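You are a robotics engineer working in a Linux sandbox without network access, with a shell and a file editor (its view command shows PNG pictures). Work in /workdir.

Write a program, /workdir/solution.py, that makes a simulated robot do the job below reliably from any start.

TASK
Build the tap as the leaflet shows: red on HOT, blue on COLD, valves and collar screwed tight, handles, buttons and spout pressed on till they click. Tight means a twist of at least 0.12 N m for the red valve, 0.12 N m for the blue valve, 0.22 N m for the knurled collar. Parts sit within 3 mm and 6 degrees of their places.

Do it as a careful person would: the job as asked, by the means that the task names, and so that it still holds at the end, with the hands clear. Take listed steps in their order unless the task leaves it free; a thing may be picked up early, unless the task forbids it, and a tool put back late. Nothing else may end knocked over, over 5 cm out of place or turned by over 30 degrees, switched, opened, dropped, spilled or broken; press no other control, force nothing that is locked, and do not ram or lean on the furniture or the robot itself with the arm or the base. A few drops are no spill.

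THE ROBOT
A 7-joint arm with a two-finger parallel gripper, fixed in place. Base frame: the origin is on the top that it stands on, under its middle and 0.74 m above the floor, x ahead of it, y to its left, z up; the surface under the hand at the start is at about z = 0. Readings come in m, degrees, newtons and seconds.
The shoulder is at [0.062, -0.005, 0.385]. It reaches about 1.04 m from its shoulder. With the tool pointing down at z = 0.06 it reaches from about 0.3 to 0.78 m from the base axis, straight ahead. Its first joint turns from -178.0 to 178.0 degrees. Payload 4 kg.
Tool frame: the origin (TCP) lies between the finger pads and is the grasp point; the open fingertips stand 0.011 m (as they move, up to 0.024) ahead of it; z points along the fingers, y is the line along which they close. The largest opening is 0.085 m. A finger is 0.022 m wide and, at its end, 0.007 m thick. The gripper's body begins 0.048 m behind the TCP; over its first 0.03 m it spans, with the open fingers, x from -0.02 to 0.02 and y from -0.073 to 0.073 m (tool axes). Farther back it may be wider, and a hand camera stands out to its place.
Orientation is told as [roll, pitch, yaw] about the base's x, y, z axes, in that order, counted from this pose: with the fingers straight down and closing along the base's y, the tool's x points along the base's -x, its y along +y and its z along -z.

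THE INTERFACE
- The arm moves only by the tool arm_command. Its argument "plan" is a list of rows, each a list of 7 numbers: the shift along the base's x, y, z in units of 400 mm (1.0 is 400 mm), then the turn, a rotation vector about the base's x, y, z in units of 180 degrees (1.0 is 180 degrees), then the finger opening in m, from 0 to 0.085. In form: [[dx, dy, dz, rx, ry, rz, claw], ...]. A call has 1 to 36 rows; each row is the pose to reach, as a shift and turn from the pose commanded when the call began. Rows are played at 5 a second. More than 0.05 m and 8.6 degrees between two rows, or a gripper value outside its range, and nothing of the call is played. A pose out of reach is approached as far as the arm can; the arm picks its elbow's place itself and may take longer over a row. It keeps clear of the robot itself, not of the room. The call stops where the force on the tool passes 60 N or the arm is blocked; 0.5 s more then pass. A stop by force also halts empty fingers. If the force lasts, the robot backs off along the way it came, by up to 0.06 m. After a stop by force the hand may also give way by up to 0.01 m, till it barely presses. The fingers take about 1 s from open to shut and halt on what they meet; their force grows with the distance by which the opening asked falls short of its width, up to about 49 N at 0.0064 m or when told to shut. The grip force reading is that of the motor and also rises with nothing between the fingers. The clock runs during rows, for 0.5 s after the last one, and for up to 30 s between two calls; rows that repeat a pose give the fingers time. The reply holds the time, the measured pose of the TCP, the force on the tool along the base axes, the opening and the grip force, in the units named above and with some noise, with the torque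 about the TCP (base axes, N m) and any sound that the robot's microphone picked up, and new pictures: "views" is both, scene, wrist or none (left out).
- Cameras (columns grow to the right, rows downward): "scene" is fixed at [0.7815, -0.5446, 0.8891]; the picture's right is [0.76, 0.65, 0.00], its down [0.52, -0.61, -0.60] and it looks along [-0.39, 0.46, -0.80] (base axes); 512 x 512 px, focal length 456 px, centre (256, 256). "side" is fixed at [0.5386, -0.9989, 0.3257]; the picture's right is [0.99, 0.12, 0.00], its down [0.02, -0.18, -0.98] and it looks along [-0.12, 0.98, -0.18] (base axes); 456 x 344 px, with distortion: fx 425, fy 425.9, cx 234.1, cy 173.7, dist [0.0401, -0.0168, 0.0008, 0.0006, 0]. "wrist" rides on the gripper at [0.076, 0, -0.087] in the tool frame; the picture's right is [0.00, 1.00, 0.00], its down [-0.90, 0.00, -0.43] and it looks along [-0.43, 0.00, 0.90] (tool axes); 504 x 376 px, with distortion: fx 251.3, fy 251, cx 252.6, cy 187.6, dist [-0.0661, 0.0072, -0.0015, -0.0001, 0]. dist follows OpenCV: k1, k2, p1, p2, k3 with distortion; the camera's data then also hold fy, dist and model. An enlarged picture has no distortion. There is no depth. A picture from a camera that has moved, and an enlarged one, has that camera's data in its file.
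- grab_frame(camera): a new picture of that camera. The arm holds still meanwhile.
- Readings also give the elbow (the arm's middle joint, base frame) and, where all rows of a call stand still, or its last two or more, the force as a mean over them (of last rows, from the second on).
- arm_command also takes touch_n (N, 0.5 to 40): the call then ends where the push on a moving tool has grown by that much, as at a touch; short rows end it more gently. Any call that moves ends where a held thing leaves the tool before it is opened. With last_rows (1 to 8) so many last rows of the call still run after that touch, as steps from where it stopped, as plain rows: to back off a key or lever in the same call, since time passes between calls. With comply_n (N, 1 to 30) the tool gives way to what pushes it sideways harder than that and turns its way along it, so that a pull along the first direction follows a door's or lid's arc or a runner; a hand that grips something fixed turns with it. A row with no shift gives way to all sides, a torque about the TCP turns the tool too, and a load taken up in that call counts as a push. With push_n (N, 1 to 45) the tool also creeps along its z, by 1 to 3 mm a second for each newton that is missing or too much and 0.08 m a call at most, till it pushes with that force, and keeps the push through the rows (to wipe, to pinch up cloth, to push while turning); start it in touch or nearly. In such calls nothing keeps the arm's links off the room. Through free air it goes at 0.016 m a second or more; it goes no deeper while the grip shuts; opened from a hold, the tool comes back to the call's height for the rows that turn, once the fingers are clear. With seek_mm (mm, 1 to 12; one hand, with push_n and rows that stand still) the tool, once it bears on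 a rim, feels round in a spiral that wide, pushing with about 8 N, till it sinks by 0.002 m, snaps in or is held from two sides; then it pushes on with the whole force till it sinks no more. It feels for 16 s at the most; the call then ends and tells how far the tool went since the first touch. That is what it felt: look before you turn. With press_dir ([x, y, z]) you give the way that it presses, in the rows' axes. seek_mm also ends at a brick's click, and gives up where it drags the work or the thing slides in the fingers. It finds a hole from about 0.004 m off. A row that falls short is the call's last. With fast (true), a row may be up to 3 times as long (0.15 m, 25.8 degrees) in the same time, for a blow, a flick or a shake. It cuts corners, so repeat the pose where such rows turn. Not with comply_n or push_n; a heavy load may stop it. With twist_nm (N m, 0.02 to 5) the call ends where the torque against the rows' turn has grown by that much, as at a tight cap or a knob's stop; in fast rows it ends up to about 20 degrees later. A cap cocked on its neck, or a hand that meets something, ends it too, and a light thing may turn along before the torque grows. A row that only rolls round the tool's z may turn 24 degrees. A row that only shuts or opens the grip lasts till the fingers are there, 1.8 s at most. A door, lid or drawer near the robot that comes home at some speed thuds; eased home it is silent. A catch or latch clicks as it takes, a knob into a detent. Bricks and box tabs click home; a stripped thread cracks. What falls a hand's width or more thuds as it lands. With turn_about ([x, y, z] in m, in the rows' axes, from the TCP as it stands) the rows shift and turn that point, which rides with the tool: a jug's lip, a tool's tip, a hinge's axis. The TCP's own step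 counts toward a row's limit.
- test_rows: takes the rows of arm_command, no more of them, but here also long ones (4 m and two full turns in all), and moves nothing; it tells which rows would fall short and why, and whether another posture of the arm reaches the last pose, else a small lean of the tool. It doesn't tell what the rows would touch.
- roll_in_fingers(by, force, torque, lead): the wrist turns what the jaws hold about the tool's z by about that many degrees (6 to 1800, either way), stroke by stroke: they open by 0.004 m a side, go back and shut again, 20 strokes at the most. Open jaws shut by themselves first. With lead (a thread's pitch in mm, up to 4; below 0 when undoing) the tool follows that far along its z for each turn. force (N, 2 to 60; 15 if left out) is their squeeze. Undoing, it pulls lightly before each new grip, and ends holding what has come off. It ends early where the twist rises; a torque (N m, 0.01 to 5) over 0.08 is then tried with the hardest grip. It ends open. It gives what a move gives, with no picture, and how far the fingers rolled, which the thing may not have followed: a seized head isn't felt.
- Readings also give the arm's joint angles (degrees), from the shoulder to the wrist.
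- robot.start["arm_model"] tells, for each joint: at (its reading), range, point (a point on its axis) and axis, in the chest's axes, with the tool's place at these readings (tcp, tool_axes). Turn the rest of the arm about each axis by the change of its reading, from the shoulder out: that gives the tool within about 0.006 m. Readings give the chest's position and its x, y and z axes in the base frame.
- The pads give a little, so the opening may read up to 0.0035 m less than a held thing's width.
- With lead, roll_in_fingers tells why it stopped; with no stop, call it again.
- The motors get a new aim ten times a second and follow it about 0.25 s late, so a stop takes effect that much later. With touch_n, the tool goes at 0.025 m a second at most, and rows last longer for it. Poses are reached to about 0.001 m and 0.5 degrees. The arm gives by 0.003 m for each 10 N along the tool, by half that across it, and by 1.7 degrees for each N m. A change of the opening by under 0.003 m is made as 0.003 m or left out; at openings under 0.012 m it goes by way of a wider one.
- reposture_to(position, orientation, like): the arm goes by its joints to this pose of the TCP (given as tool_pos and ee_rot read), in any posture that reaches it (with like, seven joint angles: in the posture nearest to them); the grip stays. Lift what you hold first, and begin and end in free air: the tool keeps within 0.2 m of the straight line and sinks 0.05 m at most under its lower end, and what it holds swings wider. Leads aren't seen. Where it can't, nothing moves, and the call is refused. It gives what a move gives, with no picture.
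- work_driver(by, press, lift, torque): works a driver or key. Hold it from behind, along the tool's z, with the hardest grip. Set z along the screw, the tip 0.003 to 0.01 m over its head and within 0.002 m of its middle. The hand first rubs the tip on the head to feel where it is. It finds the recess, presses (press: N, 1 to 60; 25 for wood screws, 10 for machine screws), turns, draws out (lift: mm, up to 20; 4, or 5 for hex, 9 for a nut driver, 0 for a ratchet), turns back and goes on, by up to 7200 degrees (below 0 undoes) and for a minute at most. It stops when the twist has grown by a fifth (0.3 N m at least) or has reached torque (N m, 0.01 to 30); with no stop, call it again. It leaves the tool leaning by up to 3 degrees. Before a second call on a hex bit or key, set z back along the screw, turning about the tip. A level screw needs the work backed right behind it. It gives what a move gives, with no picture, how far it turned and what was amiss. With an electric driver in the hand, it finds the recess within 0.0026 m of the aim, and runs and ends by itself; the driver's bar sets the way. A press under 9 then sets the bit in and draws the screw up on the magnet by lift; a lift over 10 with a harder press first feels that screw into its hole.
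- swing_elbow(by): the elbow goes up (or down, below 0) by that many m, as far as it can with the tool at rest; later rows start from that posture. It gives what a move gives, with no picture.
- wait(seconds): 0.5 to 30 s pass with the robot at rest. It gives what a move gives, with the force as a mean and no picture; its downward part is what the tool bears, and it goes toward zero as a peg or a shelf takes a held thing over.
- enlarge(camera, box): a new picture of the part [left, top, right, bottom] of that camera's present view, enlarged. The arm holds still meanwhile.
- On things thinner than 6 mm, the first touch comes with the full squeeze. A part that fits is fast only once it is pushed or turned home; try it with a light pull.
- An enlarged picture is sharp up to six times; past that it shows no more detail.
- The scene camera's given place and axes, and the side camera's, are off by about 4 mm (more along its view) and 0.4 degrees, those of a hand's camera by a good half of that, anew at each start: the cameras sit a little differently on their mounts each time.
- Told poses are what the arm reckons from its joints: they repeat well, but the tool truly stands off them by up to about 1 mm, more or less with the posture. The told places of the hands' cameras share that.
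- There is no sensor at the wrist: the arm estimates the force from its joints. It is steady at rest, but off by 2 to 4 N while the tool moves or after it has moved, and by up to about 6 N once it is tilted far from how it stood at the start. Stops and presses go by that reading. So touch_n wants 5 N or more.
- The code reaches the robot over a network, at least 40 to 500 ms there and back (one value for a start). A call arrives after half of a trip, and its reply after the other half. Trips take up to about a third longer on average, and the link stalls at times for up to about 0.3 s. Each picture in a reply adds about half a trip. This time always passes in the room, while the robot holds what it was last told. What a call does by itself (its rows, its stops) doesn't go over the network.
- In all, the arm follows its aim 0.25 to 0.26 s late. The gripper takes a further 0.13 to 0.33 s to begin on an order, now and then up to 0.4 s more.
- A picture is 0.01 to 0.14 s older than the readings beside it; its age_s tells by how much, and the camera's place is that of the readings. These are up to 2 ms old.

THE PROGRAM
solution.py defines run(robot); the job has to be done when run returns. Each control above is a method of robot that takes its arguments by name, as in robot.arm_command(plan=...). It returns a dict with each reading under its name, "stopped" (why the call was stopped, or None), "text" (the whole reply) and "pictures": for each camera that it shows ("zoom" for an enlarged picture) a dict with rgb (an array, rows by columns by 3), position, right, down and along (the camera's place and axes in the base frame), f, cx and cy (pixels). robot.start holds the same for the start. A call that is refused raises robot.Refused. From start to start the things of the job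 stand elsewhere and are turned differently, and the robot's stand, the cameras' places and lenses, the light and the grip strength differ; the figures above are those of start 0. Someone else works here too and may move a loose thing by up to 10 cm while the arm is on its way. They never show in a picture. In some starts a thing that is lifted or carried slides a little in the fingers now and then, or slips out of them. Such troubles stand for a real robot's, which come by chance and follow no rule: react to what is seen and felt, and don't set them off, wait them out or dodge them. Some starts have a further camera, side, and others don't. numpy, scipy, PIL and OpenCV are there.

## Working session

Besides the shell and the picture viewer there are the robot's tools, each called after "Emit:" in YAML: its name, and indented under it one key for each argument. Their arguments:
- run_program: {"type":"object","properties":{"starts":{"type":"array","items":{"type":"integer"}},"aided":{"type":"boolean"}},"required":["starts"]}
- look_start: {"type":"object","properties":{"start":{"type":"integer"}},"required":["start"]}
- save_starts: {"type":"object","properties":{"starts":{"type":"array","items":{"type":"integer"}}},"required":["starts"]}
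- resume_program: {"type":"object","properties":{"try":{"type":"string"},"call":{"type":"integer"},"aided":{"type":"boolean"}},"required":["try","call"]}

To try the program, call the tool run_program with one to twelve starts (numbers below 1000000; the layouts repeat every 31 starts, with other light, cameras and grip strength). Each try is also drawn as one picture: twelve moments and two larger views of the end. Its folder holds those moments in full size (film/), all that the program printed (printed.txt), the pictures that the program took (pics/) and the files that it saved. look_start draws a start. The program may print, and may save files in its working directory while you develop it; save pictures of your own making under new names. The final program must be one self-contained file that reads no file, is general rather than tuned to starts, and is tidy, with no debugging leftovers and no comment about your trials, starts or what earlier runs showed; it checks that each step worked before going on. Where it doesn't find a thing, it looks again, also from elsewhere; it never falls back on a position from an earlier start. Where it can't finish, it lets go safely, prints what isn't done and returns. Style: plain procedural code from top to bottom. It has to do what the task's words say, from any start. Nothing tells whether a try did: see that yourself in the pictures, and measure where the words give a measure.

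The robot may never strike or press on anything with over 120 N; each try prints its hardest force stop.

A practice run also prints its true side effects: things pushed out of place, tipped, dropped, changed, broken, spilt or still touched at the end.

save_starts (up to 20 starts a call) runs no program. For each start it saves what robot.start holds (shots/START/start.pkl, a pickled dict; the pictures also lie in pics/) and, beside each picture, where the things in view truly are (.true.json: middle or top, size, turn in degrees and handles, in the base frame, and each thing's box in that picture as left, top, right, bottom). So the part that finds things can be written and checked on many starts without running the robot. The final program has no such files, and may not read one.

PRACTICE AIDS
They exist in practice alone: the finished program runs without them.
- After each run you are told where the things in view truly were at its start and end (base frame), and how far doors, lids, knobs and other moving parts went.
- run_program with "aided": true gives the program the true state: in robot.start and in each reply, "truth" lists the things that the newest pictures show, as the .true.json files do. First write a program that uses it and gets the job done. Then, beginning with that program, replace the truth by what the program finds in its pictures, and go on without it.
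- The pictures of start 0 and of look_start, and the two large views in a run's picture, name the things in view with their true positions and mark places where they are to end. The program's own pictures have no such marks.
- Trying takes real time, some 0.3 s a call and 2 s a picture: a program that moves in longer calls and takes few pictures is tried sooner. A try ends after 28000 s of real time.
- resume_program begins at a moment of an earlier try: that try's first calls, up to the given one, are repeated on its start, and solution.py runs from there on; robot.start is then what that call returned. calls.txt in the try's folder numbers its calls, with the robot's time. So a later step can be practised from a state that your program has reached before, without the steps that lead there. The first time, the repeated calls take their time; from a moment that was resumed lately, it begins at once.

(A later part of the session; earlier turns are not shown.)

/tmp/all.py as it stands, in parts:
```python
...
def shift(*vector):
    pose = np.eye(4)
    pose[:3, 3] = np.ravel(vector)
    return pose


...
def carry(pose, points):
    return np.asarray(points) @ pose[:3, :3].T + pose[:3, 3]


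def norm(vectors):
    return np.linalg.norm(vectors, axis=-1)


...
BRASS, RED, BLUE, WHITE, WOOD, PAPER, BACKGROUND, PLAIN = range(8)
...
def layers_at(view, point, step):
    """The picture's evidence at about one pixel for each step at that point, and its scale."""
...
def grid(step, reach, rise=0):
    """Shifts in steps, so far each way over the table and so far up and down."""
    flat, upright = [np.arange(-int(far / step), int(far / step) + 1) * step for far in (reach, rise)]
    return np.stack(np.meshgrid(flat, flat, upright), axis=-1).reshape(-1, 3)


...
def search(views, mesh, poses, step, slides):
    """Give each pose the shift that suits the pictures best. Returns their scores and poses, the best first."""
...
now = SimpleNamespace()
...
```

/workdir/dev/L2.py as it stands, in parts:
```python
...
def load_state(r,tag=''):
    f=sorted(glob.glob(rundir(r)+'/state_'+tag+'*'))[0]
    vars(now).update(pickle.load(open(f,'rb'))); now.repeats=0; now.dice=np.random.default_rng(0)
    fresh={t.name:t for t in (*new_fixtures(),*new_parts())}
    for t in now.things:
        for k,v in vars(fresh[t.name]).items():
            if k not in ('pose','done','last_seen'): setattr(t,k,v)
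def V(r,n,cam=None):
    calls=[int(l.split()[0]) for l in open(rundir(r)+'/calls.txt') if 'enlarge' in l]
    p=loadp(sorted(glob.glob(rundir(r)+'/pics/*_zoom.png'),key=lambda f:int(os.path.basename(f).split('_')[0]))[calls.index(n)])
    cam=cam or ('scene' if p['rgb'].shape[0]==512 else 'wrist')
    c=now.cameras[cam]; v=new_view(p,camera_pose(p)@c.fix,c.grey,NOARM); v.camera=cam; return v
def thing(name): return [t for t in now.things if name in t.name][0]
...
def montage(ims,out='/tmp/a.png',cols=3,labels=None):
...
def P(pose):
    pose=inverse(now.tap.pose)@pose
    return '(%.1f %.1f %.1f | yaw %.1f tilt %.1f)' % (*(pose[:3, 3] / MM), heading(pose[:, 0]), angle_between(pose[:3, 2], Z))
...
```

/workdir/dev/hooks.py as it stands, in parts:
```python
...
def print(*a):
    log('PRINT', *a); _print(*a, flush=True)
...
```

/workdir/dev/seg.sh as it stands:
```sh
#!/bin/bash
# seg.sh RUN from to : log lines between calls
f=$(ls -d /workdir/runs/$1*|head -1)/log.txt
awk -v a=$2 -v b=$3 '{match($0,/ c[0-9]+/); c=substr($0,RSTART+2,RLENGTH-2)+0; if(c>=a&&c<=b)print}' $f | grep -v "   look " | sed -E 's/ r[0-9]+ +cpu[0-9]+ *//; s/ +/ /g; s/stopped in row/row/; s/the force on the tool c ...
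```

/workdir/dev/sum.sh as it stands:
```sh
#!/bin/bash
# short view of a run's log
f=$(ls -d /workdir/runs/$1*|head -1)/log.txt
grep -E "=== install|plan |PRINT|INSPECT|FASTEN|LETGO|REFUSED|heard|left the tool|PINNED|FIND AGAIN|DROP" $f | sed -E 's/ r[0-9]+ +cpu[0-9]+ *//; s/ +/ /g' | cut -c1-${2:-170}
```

View /tmp/a.png

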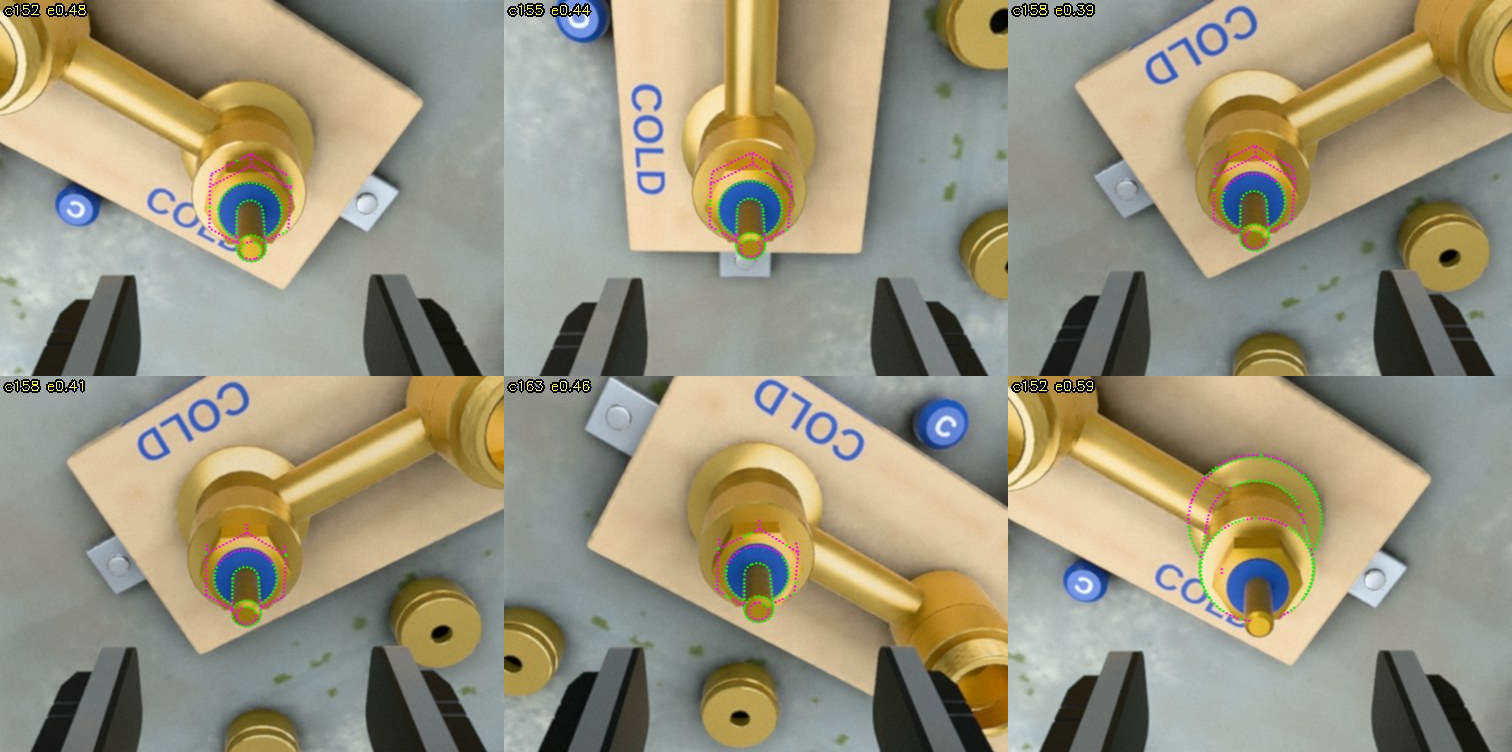

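```bash
cd /workdir && dev/seg.sh 040_start44 1059 1071 190 | grep -v "fit #" | head -50; echo; dev/sum.sh 040_start44 170 | grep -E "DROP|PINNED|PRINT" | head -50
```

```text
[2634 c1059] . arm_c 1 (0.3 -0.8 216.8 | yaw -30.1 tilt 0.5) w85.0 F [-0.2 -0.9 -0.2] J [-32 46 -3 73 3 62 134] 
[2634 c1059] FIND AGAIN liner
[2634 c1059] PIN liner [ 0. -0. 95.]
[2634 c1059] route 2 0.02
[2642 c1060] . repos 0 (-32.1 -10.4 237.4 | yaw -165.4 tilt 0.2) w85.0 F [-0.5 0. -0.8] J [-29 49 2 62 -2 69 1] 
[2642 c1061] . arm_c 1 (-32.9 -9.2 237.6 | yaw -165.4 tilt 0.2) w85.0 F [ 0.1 0.8 -0.6] J [-29 49 2 62 -2 69 1] 
[2642 c1061] TRUE white spout liner [80. 69.8 16.9] yaw -269 tilt 180
[2642 c1062] route 2 0.02
[2648 c1063] . repos 0 (9.2 -33.6 237.5 | yaw -75.6 tilt 0.1) w85.0 F [-0.6 -1.9 -1.2] J [-27 44 -1 72 1 64 86] 
[2649 c1064] . arm_c 1 (9.0 -32.0 237.5 | yaw -75.7 tilt 0.1) w85.0 F [-0.1 -1.6 -1.5] J [-28 44 -1 72 1 64 86] 
[2649 c1065] like wrist liner 0.00 (-30.8 -24.6 13.6 | yaw -168.4 tilt 82.0)
[2649 c1065] like wrist liner 0.16 (0.9 10.6 54.3 | yaw -3.6 tilt 22.9)
[2649 c1065] like wrist liner 0.15 (-0.2 -3.8 88.8 | yaw -175.0 tilt 160.0)
[2649 c1065] like wrist liner 0.16 (43.8 -3.7 99.2 | yaw -178.0 tilt 75.0)
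[2649 c1065] like wrist liner 0.15 (-3.6 -1.5 90.6 | yaw 98.0 tilt 162.6)
[2649 c1065] like wrist liner 0.15 (-9.2 5.1 59.0 | yaw 63.2 tilt 25.5)
[2649 c1065] PINNED liner None TRUE white spout liner [80. 69.8 16.9] yaw -269 tilt 180
[2649 c1067] match liner 0.52 (586.8 110.2 13.9 | yaw 29.6 tilt 82.0)
[2649 c1067] PIN liner [594. 97. 16.]
[2649 c1067] PRINT liner: the place is out of reach
[2658 c1068] . arm_c 2 (9.2 -31.8 316.9 | yaw -75.7 tilt 0.1) w85.0 F [ 0.7 -0.7 0. ] J [-28 40 -1 65 1 75 86] 
[2658 c1068] FIND AGAIN liner
[2658 c1070] match liner 0.50 (592.7 111.1 13.9 | yaw 29.6 tilt 82.0)
[2658 c1070] PIN liner [600. 98. 16.]
[2658 c1070] PRINT liner: the place is out of reach
[2663 c1071] . arm_c 2 (9.1 -31.7 397.4 | yaw -75.7 tilt 0.1) w85.0 F [ 0.6 -0.1 0.3] J [-28 38 -2 53 1 88 86] 
[2663 c1071] FIND AGAIN liner

[ 452 c153] PRINT shroud on COLD: stopped in row 3: the held thing left the tool; the commanded pose is now the measured one
[ 452 c153] PRINT shroud on COLD: it slipped out of the fingers
[ 473 c164] PINNED shroud on COLD None TRUE valve shroud [-50.1 69.4 10.8] yaw -23 tilt 180
[ 493 c170] PINNED shroud on COLD (array([-49.3, 69.5, 9.5]), '(-49.2 69.5 19.5 | yaw -139.1 tilt 179.5)') TRUE valve shroud [-50.1 69.4 10.8] yaw -23 tilt 180
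[ 561 c192] PINNED shroud on COLD (array([ 123.8, -150.4, 9.6]), '(123.7 -150.4 19.6 | yaw -140.5 tilt 179.8)') TRUE valve shroud [ 122.9 -150.4 10.8] yaw 20 tilt 180
[ 642 c221] PINNED shroud on COLD (array([ 115.1, -119.1, 9.3]), '(115.3 -119.4 19.3 | yaw 162.0 tilt 178.3)') TRUE valve shroud [ 125.7 -153.3 77.8] yaw 39 tilt 77
[ 728 c249] PINNED shroud on COLD (array([ 92.9, -152.7, 9.7]), '(93.0 -152.9 19.7 | yaw -127.7 tilt 178.7)') TRUE valve shroud [ 92.5 -152.3 10.8] yaw -161 tilt 180
[ 838 c281] PINNED shroud on COLD None TRUE valve shroud [ 126.4 -151.1 19.8] yaw -100 tilt 90
[ 862 c290] PINNED shroud on COLD None TRUE valve shroud [ 126.4 -151.1 19.8] yaw -100 tilt 90
[ 883 c299] PINNED shroud on COLD None TRUE valve shroud [ 126.4 -151.1 19.8] yaw -100 tilt 90
[ 904 c307] PINNED shroud on COLD None TRUE valve shroud [ 126.4 -151.1 19.8] yaw -100 tilt 90
[ 928 c317] PINNED shroud on COLD None TRUE valve shroud [ 126.4 -151.1 19.8] yaw -100 tilt 90
[ 952 c327] PINNED shroud on COLD None TRUE valve shroud [ 126.4 -151.1 19.8] yaw -100 tilt 90
[ 973 c335] PINNED shroud on COLD None TRUE valve shroud [ 126.4 -151.1 19.8] yaw -100 tilt 90
[ 998 c345] PINNED shroud on COLD None TRUE valve shroud [ 126.4 -151.1 19.8] yaw -100 tilt 90
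[1022 c355] PINNED shroud on COLD None TRUE valve shroud [ 126.4 -151.1 19.8] yaw -100 tilt 90
[1043 c363] PINNED shroud on COLD None TRUE valve shroud [ 126.4 -151.1 19.8] yaw -100 tilt 90
[1077 c377] PINNED shroud on COLD None TRUE valve shroud [ 126.4 -151.1 19.8] yaw -100 tilt 90
[1098 c385] PINNED shroud on COLD None TRUE valve shroud [ 126.4 -151.1 19.8] yaw -100 tilt 90
[1122 c394] PINNED shroud on COLD None TRUE valve shroud [ 126.4 -151.1 19.8] yaw -100 tilt 90
[1122 c394] PRINT shroud on COLD: it was not found
[1145 c403] PINNED shroud on COLD None TRUE valve shroud [ 126.4 -151.1 19.8] yaw -100 tilt 90
[1167 c412] PINNED shroud on COLD None TRUE valve shroud [ 126.4 -151.1 19.8] yaw -100 tilt 90
[1187 c420] PINNED shroud on COLD None TRUE valve shroud [ 126.4 -151.1 19.8] yaw -100 tilt 90
[1211 c430] PINNED shroud on COLD None TRUE valve shroud [ 126.4 -151.1 19.8] yaw -100 tilt 90
[1235 c440] PINNED shroud on COLD None TRUE valve shroud [ 126.4 -151.1 19.8] yaw -100 tilt 90
[1255 c448] PINNED shroud on COLD None TRUE valve shroud [ 126.4 -151.1 19.8] yaw -100 tilt 90
[1280 c458] PINNED shroud on COLD None TRUE valve shroud [ 126.4 -151.1 19.8] yaw -100 tilt 90
[1303 c468] PINNED shroud on COLD None TRUE valve shroud [ 126.4 -151.1 19.8] yaw -100 tilt 90
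[1324 c476] PINNED shroud on COLD None TRUE valve shroud [ 126.4 -151.1 19.8] yaw -100 tilt 90
[1360 c489] PINNED shroud on COLD None TRUE valve shroud [ 126.4 -151.1 19.8] yaw -100 tilt 90
[1381 c497] PINNED shroud on COLD None TRUE valve shroud [ 126.4 -151.1 19.8] yaw -100 tilt 90
[1381 c497] PRINT shroud on COLD: it was not found
[1404 c506] PINNED shroud on COLD None TRUE valve shroud [ 126.4 -151.1 19.8] yaw -100 tilt 90
[1426 c515] PINNED shroud on COLD None TRUE valve shroud [ 126.4 -151.1 19.8] yaw -100 tilt 90
[1448 c523] PINNED shroud on COLD None TRUE valve shroud [ 126.4 -151.1 19.8] yaw -100 tilt 90
[1469 c533] PINNED shroud on COLD None TRUE valve shroud [ 126.4 -151.1 19.8] yaw -100 tilt 90
[1496 c543] PINNED shroud on COLD None TRUE valve shroud [ 126.4 -151.1 19.8] yaw -100 tilt 90
[1519 c551] PINNED shroud on COLD None TRUE valve shroud [ 126.4 -151.1 19.8] yaw -100 tilt 90
[1543 c561] PINNED shroud on COLD None TRUE valve shroud [ 126.4 -151.1 19.8] yaw -100 tilt 90
[1565 c571] PINNED shroud on COLD None TRUE valve shroud [ 126.4 -151.1 19.8] yaw -100 tilt 90
[1583 c579] PINNED shroud on COLD None TRUE valve shroud [ 126.4 -151.1 19.8] yaw -100 tilt 90
[1618 c593] PINNED shroud on COLD None TRUE valve shroud [ 126.4 -151.1 19.8] yaw -100 tilt 90
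[1639 c601] PINNED shroud on COLD None TRUE valve shroud [ 126.4 -151.1 19.8] yaw -100 tilt 90
[1661 c610] PINNED shroud on COLD None TRUE valve shroud [ 126.4 -151.1 19.8] yaw -100 tilt 90
[1661 c610] PRINT shroud on COLD: it was not found
[1685 c619] PINNED shroud on COLD None TRUE valve shroud [ 126.4 -151.1 19.8] yaw -100 tilt 90
[1706 c628] PINNED shroud on COLD None TRUE valve shroud [ 126.4 -151.1 19.8] yaw -100 tilt 90
[1726 c636] PINNED shroud on COLD None TRUE valve shroud [ 126.4 -151.1 19.8] yaw -100 tilt 90
[1751 c646] PINNED shroud on COLD None TRUE valve shroud [ 126.4 -151.1 19.8] yaw -100 tilt 90
```

```bash
cd /workdir && dev/sum.sh 040_start46 170 | grep -E "DROP|PINNED|PRINT" | head -40; echo;  dev/sum.sh 040_start64 170 | grep -E "DROP|PINNED|PRINT" | sed -n 1,26p
```

```text
[ 506 c159] DROP shroud on COLD (20.4 -35.2 118.2 | yaw -78.8 tilt 1.9)
[ 510 c161] PRINT shroud on COLD: the held thing left the tool (test)
[ 510 c161] PRINT shroud on COLD: it slipped out of the fingers
[ 528 c171] PINNED shroud on COLD (array([ 19.4, -105.5, 8.9]), '(19.3 -105.5 18.9 | yaw -46.0 tilt 179.1)') TRUE valve shroud [ 19.9 -104.5 9.8] yaw -223 tilt 180
[ 621 c200] PINNED shroud on COLD (array([ -10.6, -183. , 9.3]), '(-10.7 -183.0 19.3 | yaw -32.2 tilt 179.5)') TRUE valve shroud [ -10.1 -181.8 9.8] yaw -74 tilt 180
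[ 708 c228] PINNED shroud on COLD None TRUE valve shroud [ -48.1 -208.9 18.8] yaw 102 tilt 90
[ 731 c237] PINNED shroud on COLD None TRUE valve shroud [ -48.1 -208.9 18.8] yaw 102 tilt 90
[ 756 c246] PINNED shroud on COLD None TRUE valve shroud [ -48.1 -208.9 18.8] yaw 102 tilt 90
[ 779 c254] PINNED shroud on COLD None TRUE valve shroud [ -48.1 -208.9 18.8] yaw 102 tilt 90
[ 806 c264] PINNED shroud on COLD None TRUE valve shroud [ -48.1 -208.9 18.8] yaw 102 tilt 90
[ 833 c274] PINNED shroud on COLD None TRUE valve shroud [ -48.1 -208.9 18.8] yaw 102 tilt 90
[ 857 c282] PINNED shroud on COLD None TRUE valve shroud [ -48.1 -208.9 18.8] yaw 102 tilt 90
[ 884 c292] PINNED shroud on COLD None TRUE valve shroud [ -48.1 -208.9 18.8] yaw 102 tilt 90
[ 911 c303] PINNED shroud on COLD None TRUE valve shroud [ -48.1 -208.9 18.8] yaw 102 tilt 90
[ 939 c314] PINNED shroud on COLD None TRUE valve shroud [ -48.1 -208.9 18.8] yaw 102 tilt 90
[ 960 c320] PINNED shroud on COLD None TRUE valve shroud [ -48.1 -208.9 18.8] yaw 102 tilt 90
[ 989 c331] PINNED shroud on COLD None TRUE valve shroud [ -48.1 -208.9 18.8] yaw 102 tilt 90
[ 989 c331] PRINT shroud on COLD: it was not found
[1014 c340] PINNED shroud on COLD None TRUE valve shroud [ -48.1 -208.9 18.8] yaw 102 tilt 90
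[1039 c349] PINNED shroud on COLD None TRUE valve shroud [ -48.1 -208.9 18.8] yaw 102 tilt 90
[1061 c357] PINNED shroud on COLD None TRUE valve shroud [ -48.1 -208.9 18.8] yaw 102 tilt 90
[1088 c367] PINNED shroud on COLD None TRUE valve shroud [ -48.1 -208.9 18.8] yaw 102 tilt 90
[1115 c377] PINNED shroud on COLD None TRUE valve shroud [ -48.1 -208.9 18.8] yaw 102 tilt 90
[1138 c385] PINNED shroud on COLD None TRUE valve shroud [ -48.1 -208.9 18.8] yaw 102 tilt 90
[1166 c395] PINNED shroud on COLD None TRUE valve shroud [ -48.1 -208.9 18.8] yaw 102 tilt 90
[1193 c406] PINNED shroud on COLD None TRUE valve shroud [ -48.1 -208.9 18.8] yaw 102 tilt 90
[1221 c418] PINNED shroud on COLD None TRUE valve shroud [ -48.1 -208.9 18.8] yaw 102 tilt 90
[1249 c429] PINNED shroud on COLD None TRUE valve shroud [ -48.1 -208.9 18.8] yaw 102 tilt 90
[1249 c429] PRINT shroud on COLD: it was not found
[1272 c438] PINNED shroud on COLD None TRUE valve shroud [ -48.1 -208.9 18.8] yaw 102 tilt 90
[1297 c447] PINNED shroud on COLD (array([ -48.2, -209.4, 18.1]), '(-58.0 -211.4 18.2 | yaw 101.7 tilt 90.7)') TRUE valve shroud [ -48.1 -208.9 18.8] yaw 102 tilt 90
[1368 c481] DROP red handle on HOT (-37.9 22.6 115.9 | yaw -1.9 tilt 0.0)
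[1373 c483] PRINT red handle on HOT: the held thing left the tool (test)
[1373 c483] PRINT red handle on HOT: it slipped out of the fingers
[1398 c493] PINNED red handle on HOT (array([-86.3, 69.6, 18.8]), '(-87.6 75.7 27.9 | yaw -27.8 tilt 145.3)') TRUE red cross handle [-86.5 70.9 18.8] yaw -208 tilt 145
[1441 c507] PINNED red handle on HOT (array([-85.4, 73.2, 10.2]), '(-85.3 73.0 21.2 | yaw -42.6 tilt 179.0)') TRUE red cross handle [-86.5 70.9 18.8] yaw -208 tilt 145
[1516 c530] PINNED red handle on HOT (array([ -74.8, -225.7, 10.8]), '(-75.0 -225.9 21.8 | yaw 31.9 tilt 178.7)') TRUE red cross handle [ -74.9 -224.6 10.7] yaw 122 tilt 
[1585 c556] PINNED red handle on HOT (array([ -50.7, -210.8, 11.3]), '(-50.8 -210.8 0.3 | yaw 117.8 tilt 0.6)') TRUE red cross handle [ -50.2 -209.6 10.8] yaw 118 tilt 0
[1704 c620] DROP red button on HOT (-17.0 -21.0 145.6 | yaw 2.0 tilt 1.6)
[1708 c622] PRINT red button on HOT: the held thing left the tool (test)

[ 264 c95 ] PRINT blue valve on COLD: stopped in row 3: the held thing left the tool; the commanded pose is now the measured one
[ 264 c95 ] PRINT blue valve on COLD: it slipped out of the fingers
[ 280 c105] PINNED blue valve on COLD (array([ 3.3, -92.2, 11.9]), '(29.2 -102.8 11.9 | yaw -112.1 tilt 89.9)') TRUE blue valve [ 2. -93.8 12.3] yaw -112 tilt 90
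[ 336 c127] PINNED blue valve on COLD (array([ 74.6, -149.3, 11.7]), '(102.4 -145.8 11.7 | yaw -82.9 tilt 89.9)') TRUE blue valve [ 73.5 -150.9 12.3] yaw -83 tilt 90
[ 605 c221] DROP red handle on HOT (258.6 -113.3 70.2 | yaw -12.5 tilt 0.2)
[ 609 c223] PRINT red handle on HOT: the held thing left the tool (test)
[ 609 c223] PRINT red handle on HOT: it slipped out of the fingers
[ 632 c233] PINNED red handle on HOT (array([ 330.4, -126.5, 11.2]), '(330.3 -126.7 22.2 | yaw 78.1 tilt 178.8)') TRUE red cross handle [ 329.4 -127.7 11.3] yaw -12 tilt 
[ 706 c264] PINNED red handle on HOT (array([ 118.7, -154.8, 10.9]), '(118.7 -154.8 -0.1 | yaw -42.3 tilt 0.2)') TRUE red cross handle [ 118.1 -155.8 11.3] yaw -132 tilt 
[ 775 c304] DROP blue handle on COLD (219.7 -181.9 82.4 | yaw -9.0 tilt 1.3)
[ 779 c306] PRINT blue handle on COLD: the held thing left the tool (test)
[ 779 c306] PRINT blue handle on COLD: it slipped out of the fingers
[ 800 c316] PINNED blue handle on COLD (array([ 219.5, -180.7, 10.4]), '(219.5 -180.7 -0.6 | yaw -8.9 tilt 0.2)') TRUE blue cross handle [ 218.5 -182.4 11.3] yaw 81 tilt 
[ 956 c409] DROP liner (-32.1 61.6 86.3 | yaw -57.7 tilt 0.7)
[ 959 c411] PRINT liner: the held thing left the tool (test)
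[ 959 c411] PRINT liner: it slipped out of the fingers
[ 980 c422] PINNED liner None TRUE white spout liner [-33.1 106.2 16.2] yaw 110 tilt 180
[1010 c434] PINNED liner (array([-32.2, 107.6, 15.1]), '(-32.2 107.5 30.7 | yaw -47.4 tilt 179.4)') TRUE white spout liner [-33.1 106.2 16.2] yaw 110 tilt 180
[1057 c449] PINNED liner None TRUE white spout liner [ 48.3 33.6 135.2] yaw 82 tilt 160
[1083 c460] PINNED liner None TRUE white spout liner [-396.2 227.8 136.2] yaw -170 tilt 145
[1109 c469] PINNED liner None TRUE white spout liner [-120.8 -195.9 135.3] yaw 45 tilt 160
[1134 c482] PINNED liner None TRUE white spout liner [121.8 56.4 134.2] yaw -101 tilt 160
[1153 c488] PINNED liner None TRUE white spout liner [-52.2 105.5 16.2] yaw 108 tilt 180
[1178 c498] PINNED liner None TRUE white spout liner [-52.2 105.5 16.2] yaw 108 tilt 180
[1178 c498] PRINT liner: the place is out of reach
[1191 c506] PINNED liner None TRUE white spout liner [-52.2 105.5 16.2] yaw 108 tilt 180
```

```bash
cd /workdir && dev/seg.sh 040_start46 220 237 170 | grep -E "like|PIN|match|fit #" | head -50; dev/seg.sh 040_start44 272 290 170 | grep -E "like|PIN|match|fit #" | head -40
```

```text
[ 708 c228] fit #135 c225 edges 0.19 moved [ 0.2 0.3 -0.5] [-0.2 0.4 0. ]
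[ 708 c228] like wrist shroud on COLD 0.19 (-48.8 -208.5 -0.7 | yaw -38.7 tilt 0.4)
[ 708 c228] fit #137 c225 edges 0.21 moved [-0.1 1. 0.3] [-0.8 3.7 -0.3]
[ 708 c228] like wrist shroud on COLD 0.21 (-52.2 -209.1 3.7 | yaw 75.7 tilt 18.8)
[ 708 c228] fit #139 c225 edges 0.18 moved [ 0.1 1.5 -1. ] [-2.7 0.1 0.7]
[ 708 c228] like wrist shroud on COLD 0.18 (-48.6 -208.2 0.6 | yaw -43.9 tilt 0.3)
[ 708 c228] fit #141 c225 edges 0.21 moved [ 0.3 2. -0.1] [-0.7 2.9 -1.2]
[ 708 c228] like wrist shroud on COLD 0.21 (-49.0 -211.5 11.3 | yaw 150.3 tilt 26.4)
[ 708 c228] fit #143 c225 edges 0.21 moved [0.7 1.5 2.1] [-3.2 0.4 1.6]
[ 708 c228] like wrist shroud on COLD 0.21 (-49.1 -212.2 6.7 | yaw -162.8 tilt 18.2)
[ 708 c228] fit #145 c225 edges 0.19 moved [1.3 0.6 0.3] [-1.9 -4.5 2.2]
[ 708 c228] like wrist shroud on COLD 0.19 (-45.0 -213.1 28.2 | yaw -136.7 tilt 151.5)
[ 708 c228] PINNED shroud on COLD None TRUE valve shroud [ -48.1 -208.9 18.8] yaw 102 tilt 90
[ 715 c231] match shroud on COLD 0.66 (-58.4 -210.5 18.2 | yaw 105.3 tilt 90.0)
[ 715 c231] PIN shroud on COLD [ -49. -208. 18.]
[ 731 c237] fit #147 c234 edges 0.18 moved [ 0.5 0.9 -0.2] [-0.1 0.1 0. ]
[ 731 c237] like wrist shroud on COLD 0.18 (-48.4 -208.8 -0.4 | yaw -44.6 tilt 0.1)
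[ 731 c237] fit #149 c234 edges 0.20 moved [0.3 0.6 1.4] [-2.9 1.9 0.3]
[ 731 c237] like wrist shroud on COLD 0.20 (-52.1 -209.1 3.9 | yaw 136.1 tilt 18.3)
[ 731 c237] fit #151 c234 edges 0.18 moved [-0.1 1.1 -0.1] [-4.7 1. -0.1]
[ 731 c237] like wrist shroud on COLD 0.18 (-47.3 -207.1 3.2 | yaw -36.1 tilt 4.9)
[ 731 c237] fit #153 c234 edges 0.18 moved [0.5 0.3 1.2] [-0.2 -3.2 -0. ]
[ 731 c237] like wrist shroud on COLD 0.18 (-44.9 -213.4 28.1 | yaw -108.1 tilt 150.8)
[ 731 c237] fit #155 c234 edges 0.18 moved [2. 1. 0.3] [ 2.3 -3.1 1.2]
[ 731 c237] like wrist shroud on COLD 0.18 (-46.9 -206.9 25.4 | yaw -49.5 tilt 159.4)
[ 731 c237] fit #157 c234 edges 0.20 moved [-0. 0.4 -1.7] [-2.4 4. -1.5]
[ 731 c237] like wrist shroud on COLD 0.20 (-46.6 -206.6 25.8 | yaw 8.9 tilt 158.2)
[ 731 c237] PINNED shroud on COLD None TRUE valve shroud [ -48.1 -208.9 18.8] yaw 102 tilt 90
[ 821 c273] PIN shroud on COLD [ 125. -150. 18.]
[ 838 c281] fit #183 c278 edges 0.13 moved [ 1. 0.2 -0.9] [-0.2 0.7 -0.4]
[ 838 c281] like wrist shroud on COLD 0.13 (127.5 -151.5 19.9 | yaw -132.8 tilt 179.3)
[ 838 c281] fit #185 c278 edges 0.15 moved [ 0.7 -0.6 2.4] [ 0.8 -1.5 -0.4]
[ 838 c281] like wrist shroud on COLD 0.15 (130.5 -147.5 1.1 | yaw 44.1 tilt 159.8)
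[ 838 c281] fit #187 c278 edges 0.13 moved [-0.5 0.7 -0.8] [0.1 0.1 0.8]
[ 838 c281] like wrist shroud on COLD 0.13 (128.6 -150.4 -17.4 | yaw 156.4 tilt 14.2)
[ 838 c281] fit #189 c278 edges 0.15 moved [-0.3 -0.3 0.1] [-2.1 1.4 -1. ]
[ 838 c281] like wrist shroud on COLD 0.15 (131.9 -147.6 1.4 | yaw -77.8 tilt 164.0)
[ 838 c281] fit #191 c278 edges 0.15 moved [ 3. -0.8 -1.7] [ 0.4 0.6 -0.7]
[ 838 c281] like wrist shroud on COLD 0.15 (127.4 -151.8 -17.2 | yaw -74.8 tilt 9.6)
[ 838 c281] fit #193 c278 edges 0.16 moved [ 2.3 -1.6 -0.5] [-2. 1.5 -0.4]
[ 838 c281] like wrist shroud on COLD 0.16 (124.3 -148.9 -21.1 | yaw 44.2 tilt 11.0)
[ 838 c281] PINNED shroud on COLD None TRUE valve shroud [ 126.4 -151.1 19.8] yaw -100 tilt 90
[ 845 c284] match shroud on COLD 0.66 (136.8 -151.5 19.4 | yaw -105.4 tilt 90.0)
[ 845 c284] PIN shroud on COLD [ 127. -149. 19.]
[ 862 c290] fit #195 c287 edges 0.20 moved [ 0.2 -0.9 -1.4] [-0. 0.5 -0.2]
[ 862 c290] like wrist shroud on COLD 0.20 (127.1 -148.9 -0.5 | yaw -141.6 tilt 0.5)
[ 862 c290] fit #197 c287 edges 0.20 moved [ 0.6 -1.4 -1.1] [-1.6 -5.1 0.2]
[ 862 c290] like wrist shroud on COLD 0.20 (129.8 -149.8 1.0 | yaw -78.1 tilt 13.0)
[ 862 c290] fit #199 c287 edges 0.19 moved [ 1.2 -1. 0.3] [ 3.6 -1.9 0.4]
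[ 862 c290] like wrist shroud on COLD 0.19 (126.8 -149.7 24.0 | yaw 44.9 tilt 158.3)
[ 862 c290] fit #201 c287 edges 0.21 moved [-0.6 -2.8 -1.3] [-0.3 -0.3 -0.4]
[ 862 c290] like wrist shroud on COLD 0.21 (126.6 -147.7 0.6 | yaw 44.6 tilt 7.8)
[ 862 c290] fit #203 c287 edges 0.13 moved [ 0.4 0.3 -1.2] [ 2.3 -3.4 -1.2]
[ 862 c290] like wrist shroud on COLD 0.13 (125.0 -154.6 22.9 | yaw 134.6 tilt 148.1)
[ 862 c290] fit #205 c287 edges 0.19 moved [ 0.1 -1. 0.1] [1.5 5.9 0.4]
[ 862 c290] like wrist shroud on COLD 0.19 (129.7 -151.0 3.5 | yaw 162.7 tilt 13.8)
[ 862 c290] PINNED shroud on COLD None TRUE valve shroud [ 126.4 -151.1 19.8] yaw -100 tilt 90
```

```bash
cd /workdir && cat > /tmp/t.py <<'EOF'
exec(open('/workdir/dev/L2.py').read())
ims=[np.array(Image.open('/workdir/runs/040_start%s/fit_%03d.jpg'%(r,n))) for r,n in ((46,135),(46,136),(46,147),(44,183),(44,184),(44,195))]
montage(ims,cols=3)
EOF
python /tmp/t.py; cat dev/pins.py
```

```text
"""replay every stored pin_down"""
exec(open('/workdir/dev/L2.py').read())
def spread_fingers(*a): pass
def view_from_above(*a): pass
_lk=likeness; S=[]
def likeness(views,part,*a):
    s,q=_lk(views,part,*a); S.append('%.2f/%.0f'%(s,carry(q,part.points)[:,2].min()/MM)); return s,q
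for f in sorted(sum([glob.glob('/workdir/runs/%s*/state_pin_c*.pkl'%a) for a in sys.argv[1:]],[])):
    r=f.split('/')[-2]; a=int(re.search(r'pin_c(\d+)',f)[1]); L=open(rundir(r)+'/log.txt').read()
    m=re.search(r' c%d .*  PIN (.*?) \[(.*?)\]'%a,L); d=re.search(r' c(\d+) .*PINNED (.*)',L[m.end():])
    if not d: continue
    calls=[int(l.split()[0]) for l in open(rundir(r)+'/calls.txt') if 'enlarge' in l]
    fs=sorted(glob.glob(rundir(r)+'/pics/*_zoom.png'),key=lambda f:int(os.path.basename(f).split('_')[0])); calls=calls[len(calls)-len(fs):]
    load_state(r,'pin_c%d'%a); it=iter([n for n in calls if a<n<=int(d[1])]); S.clear()
    def look(*x):
        p=loadp(fs[calls.index(next(it))]); c=now.cameras['wrist']; tool=camera_pose(p)@inverse(c.mount)
        arm=placed(joined(*[block(*b.T,PLAIN) for b in arm_boxes(now.joints,0.085)[:9]/MM]),tool)
        v=new_view(p,camera_pose(p)@c.fix,c.grey,arm); v.camera='wrist'; hide(v,arm,2); return v
    sp=thing(m[1]); t=time.time()
    try: pin_down(sp,carry(now.tap.pose,np.array(m[2].split(),float)*MM))
    except Exception as e: print(r,a,'ERR',repr(e)); continue
    print(r,a,sp.name,sp.pose is not None and ((carry(inverse(now.tap.pose),centre_of(sp))/MM).round(1).tolist(),round(angle_between(sp.pose[:3,2],Z))),*S,'%ds'%(time.time()-t),'\n      was',re.sub(r' +',' ',d[2][len(sp.name):]),flush=True)
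```

View /tmp/a.png

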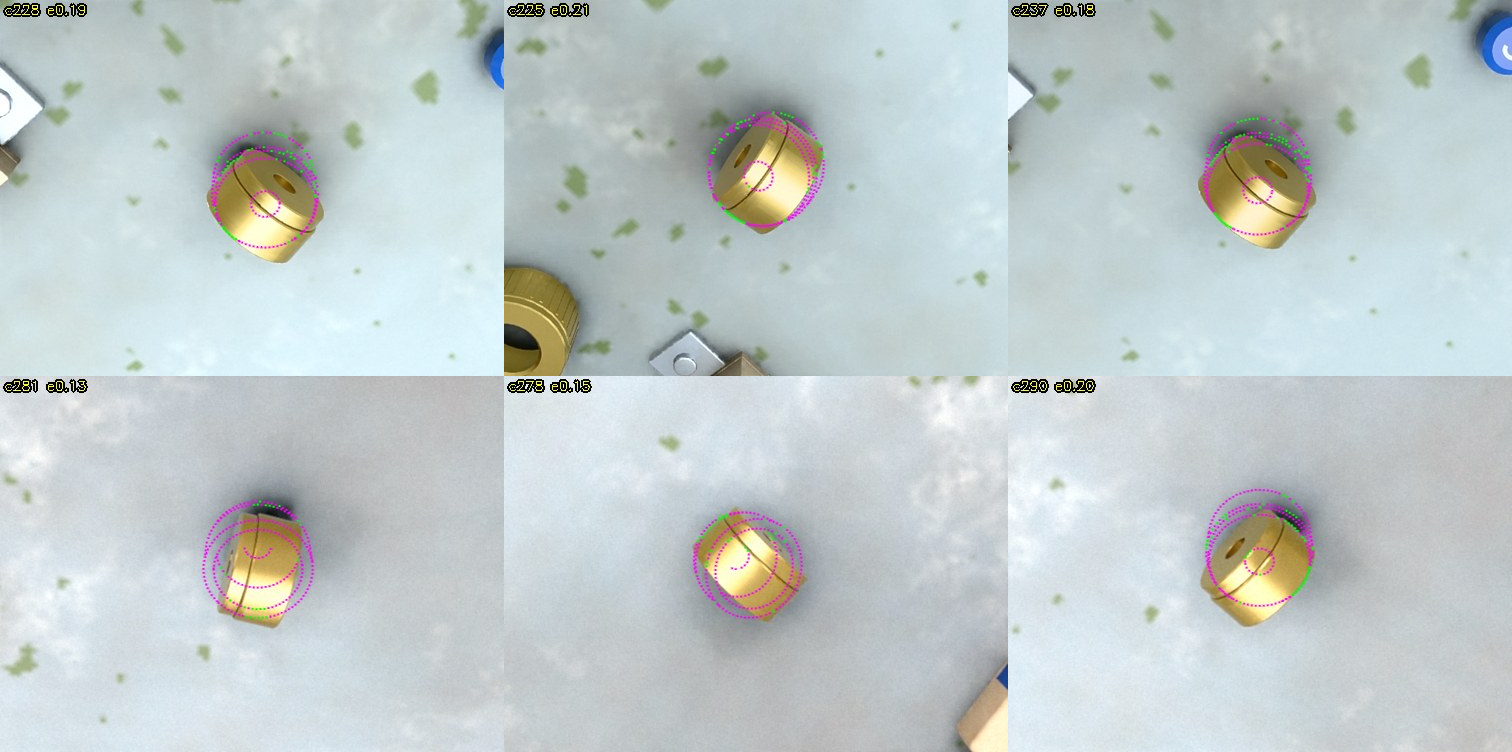

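```bash
cd /workdir && cat > /tmp/t.py <<'EOF'
exec(open('/workdir/dev/L2.py').read())
r='040_start46'; load_state(r,'pin_c231'); p=thing('shroud on COLD'); p.pose=None
views=[V(r,234),V(r,237)]
pt=carry(now.tap.pose,(-0.049,-0.208,0.018))
for name,rests in (('rest',p.rests),('tumb',p.tumbles)):
  for vs in (views,views[:1],views[1:]):
    for step in (p.step,p.step/2):
        m=search(vs,p.rough,[shift(*pt[:2],0)@q for q in rests],step,grid(step,0.028))
        print(name,len(vs),step,[('%.2f'%s,P(q)) for s,q in m[:2]])
ls,sc=layers_at(views[0],pt,p.step/2); ls2,sc2=layers_at(views[0],pt,p.step)
print(sc,sc2)
def show(l): return cv2.resize(np.clip(128+127*l,0,255).astype(np.uint8),(504,376),interpolation=cv2.INTER_NEAREST)[...,None].repeat(3,2)
montage([views[0].rgb,show(ls[...,BRASS]),show(ls[...,BACKGROUND]),show(norm(ls[...,8:])),show(ls2[...,BRASS]),show(norm(ls2[...,8:]))])
EOF
python /tmp/t.py
```

```text
rest 2 0.0025 [('0.64', '(-49.0 -211.5 -0.2 | yaw -44.7 tilt 0.0)')]
rest 2 0.00125 [('0.61', '(-49.0 -209.8 -0.2 | yaw -44.7 tilt 0.0)')]
rest 1 0.0025 [('0.65', '(-45.4 -211.5 -0.2 | yaw -44.7 tilt 0.0)')]
rest 1 0.00125 [('0.57', '(-49.0 -209.8 -0.2 | yaw -44.7 tilt 0.0)')]
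rest 1 0.0025 [('0.65', '(-49.0 -211.5 -0.2 | yaw -44.7 tilt 0.0)')]
rest 1 0.00125 [('0.66', '(-49.9 -210.7 -0.2 | yaw -44.7 tilt 0.0)')]
tumb 2 0.0025 [('0.53', '(-49.0 -208.0 19.8 | yaw -44.7 tilt 180.0)'), ('0.44', '(-39.4 -205.4 18.3 | yaw -74.7 tilt 90.0)')]
tumb 2 0.00125 [('0.58', '(-57.8 -211.5 18.2 | yaw 105.3 tilt 90.0)'), ('0.51', '(-38.5 -206.2 18.3 | yaw -74.7 tilt 90.0)')]
tumb 1 0.0025 [('0.56', '(-56.1 -208.0 19.8 | yaw -44.7 tilt 180.0)'), ('0.51', '(-45.7 -218.4 18.2 | yaw -149.7 tilt 90.0)')]
tumb 1 0.00125 [('0.54', '(-57.8 -211.5 18.2 | yaw 105.3 tilt 90.0)'), ('0.51', '(-53.4 -207.1 19.8 | yaw -44.7 tilt 180.0)')]
tumb 1 0.0025 [('0.53', '(-50.8 -209.8 19.8 | yaw -44.7 tilt 180.0)'), ('0.52', '(-42.1 -204.7 18.3 | yaw -59.7 tilt 90.0)')]
tumb 1 0.00125 [('0.62', '(-57.8 -211.5 18.2 | yaw 105.3 tilt 90.0)'), ('0.52', '(-39.3 -207.1 18.3 | yaw -74.7 tilt 90.0)')]
0.25 0.125
```

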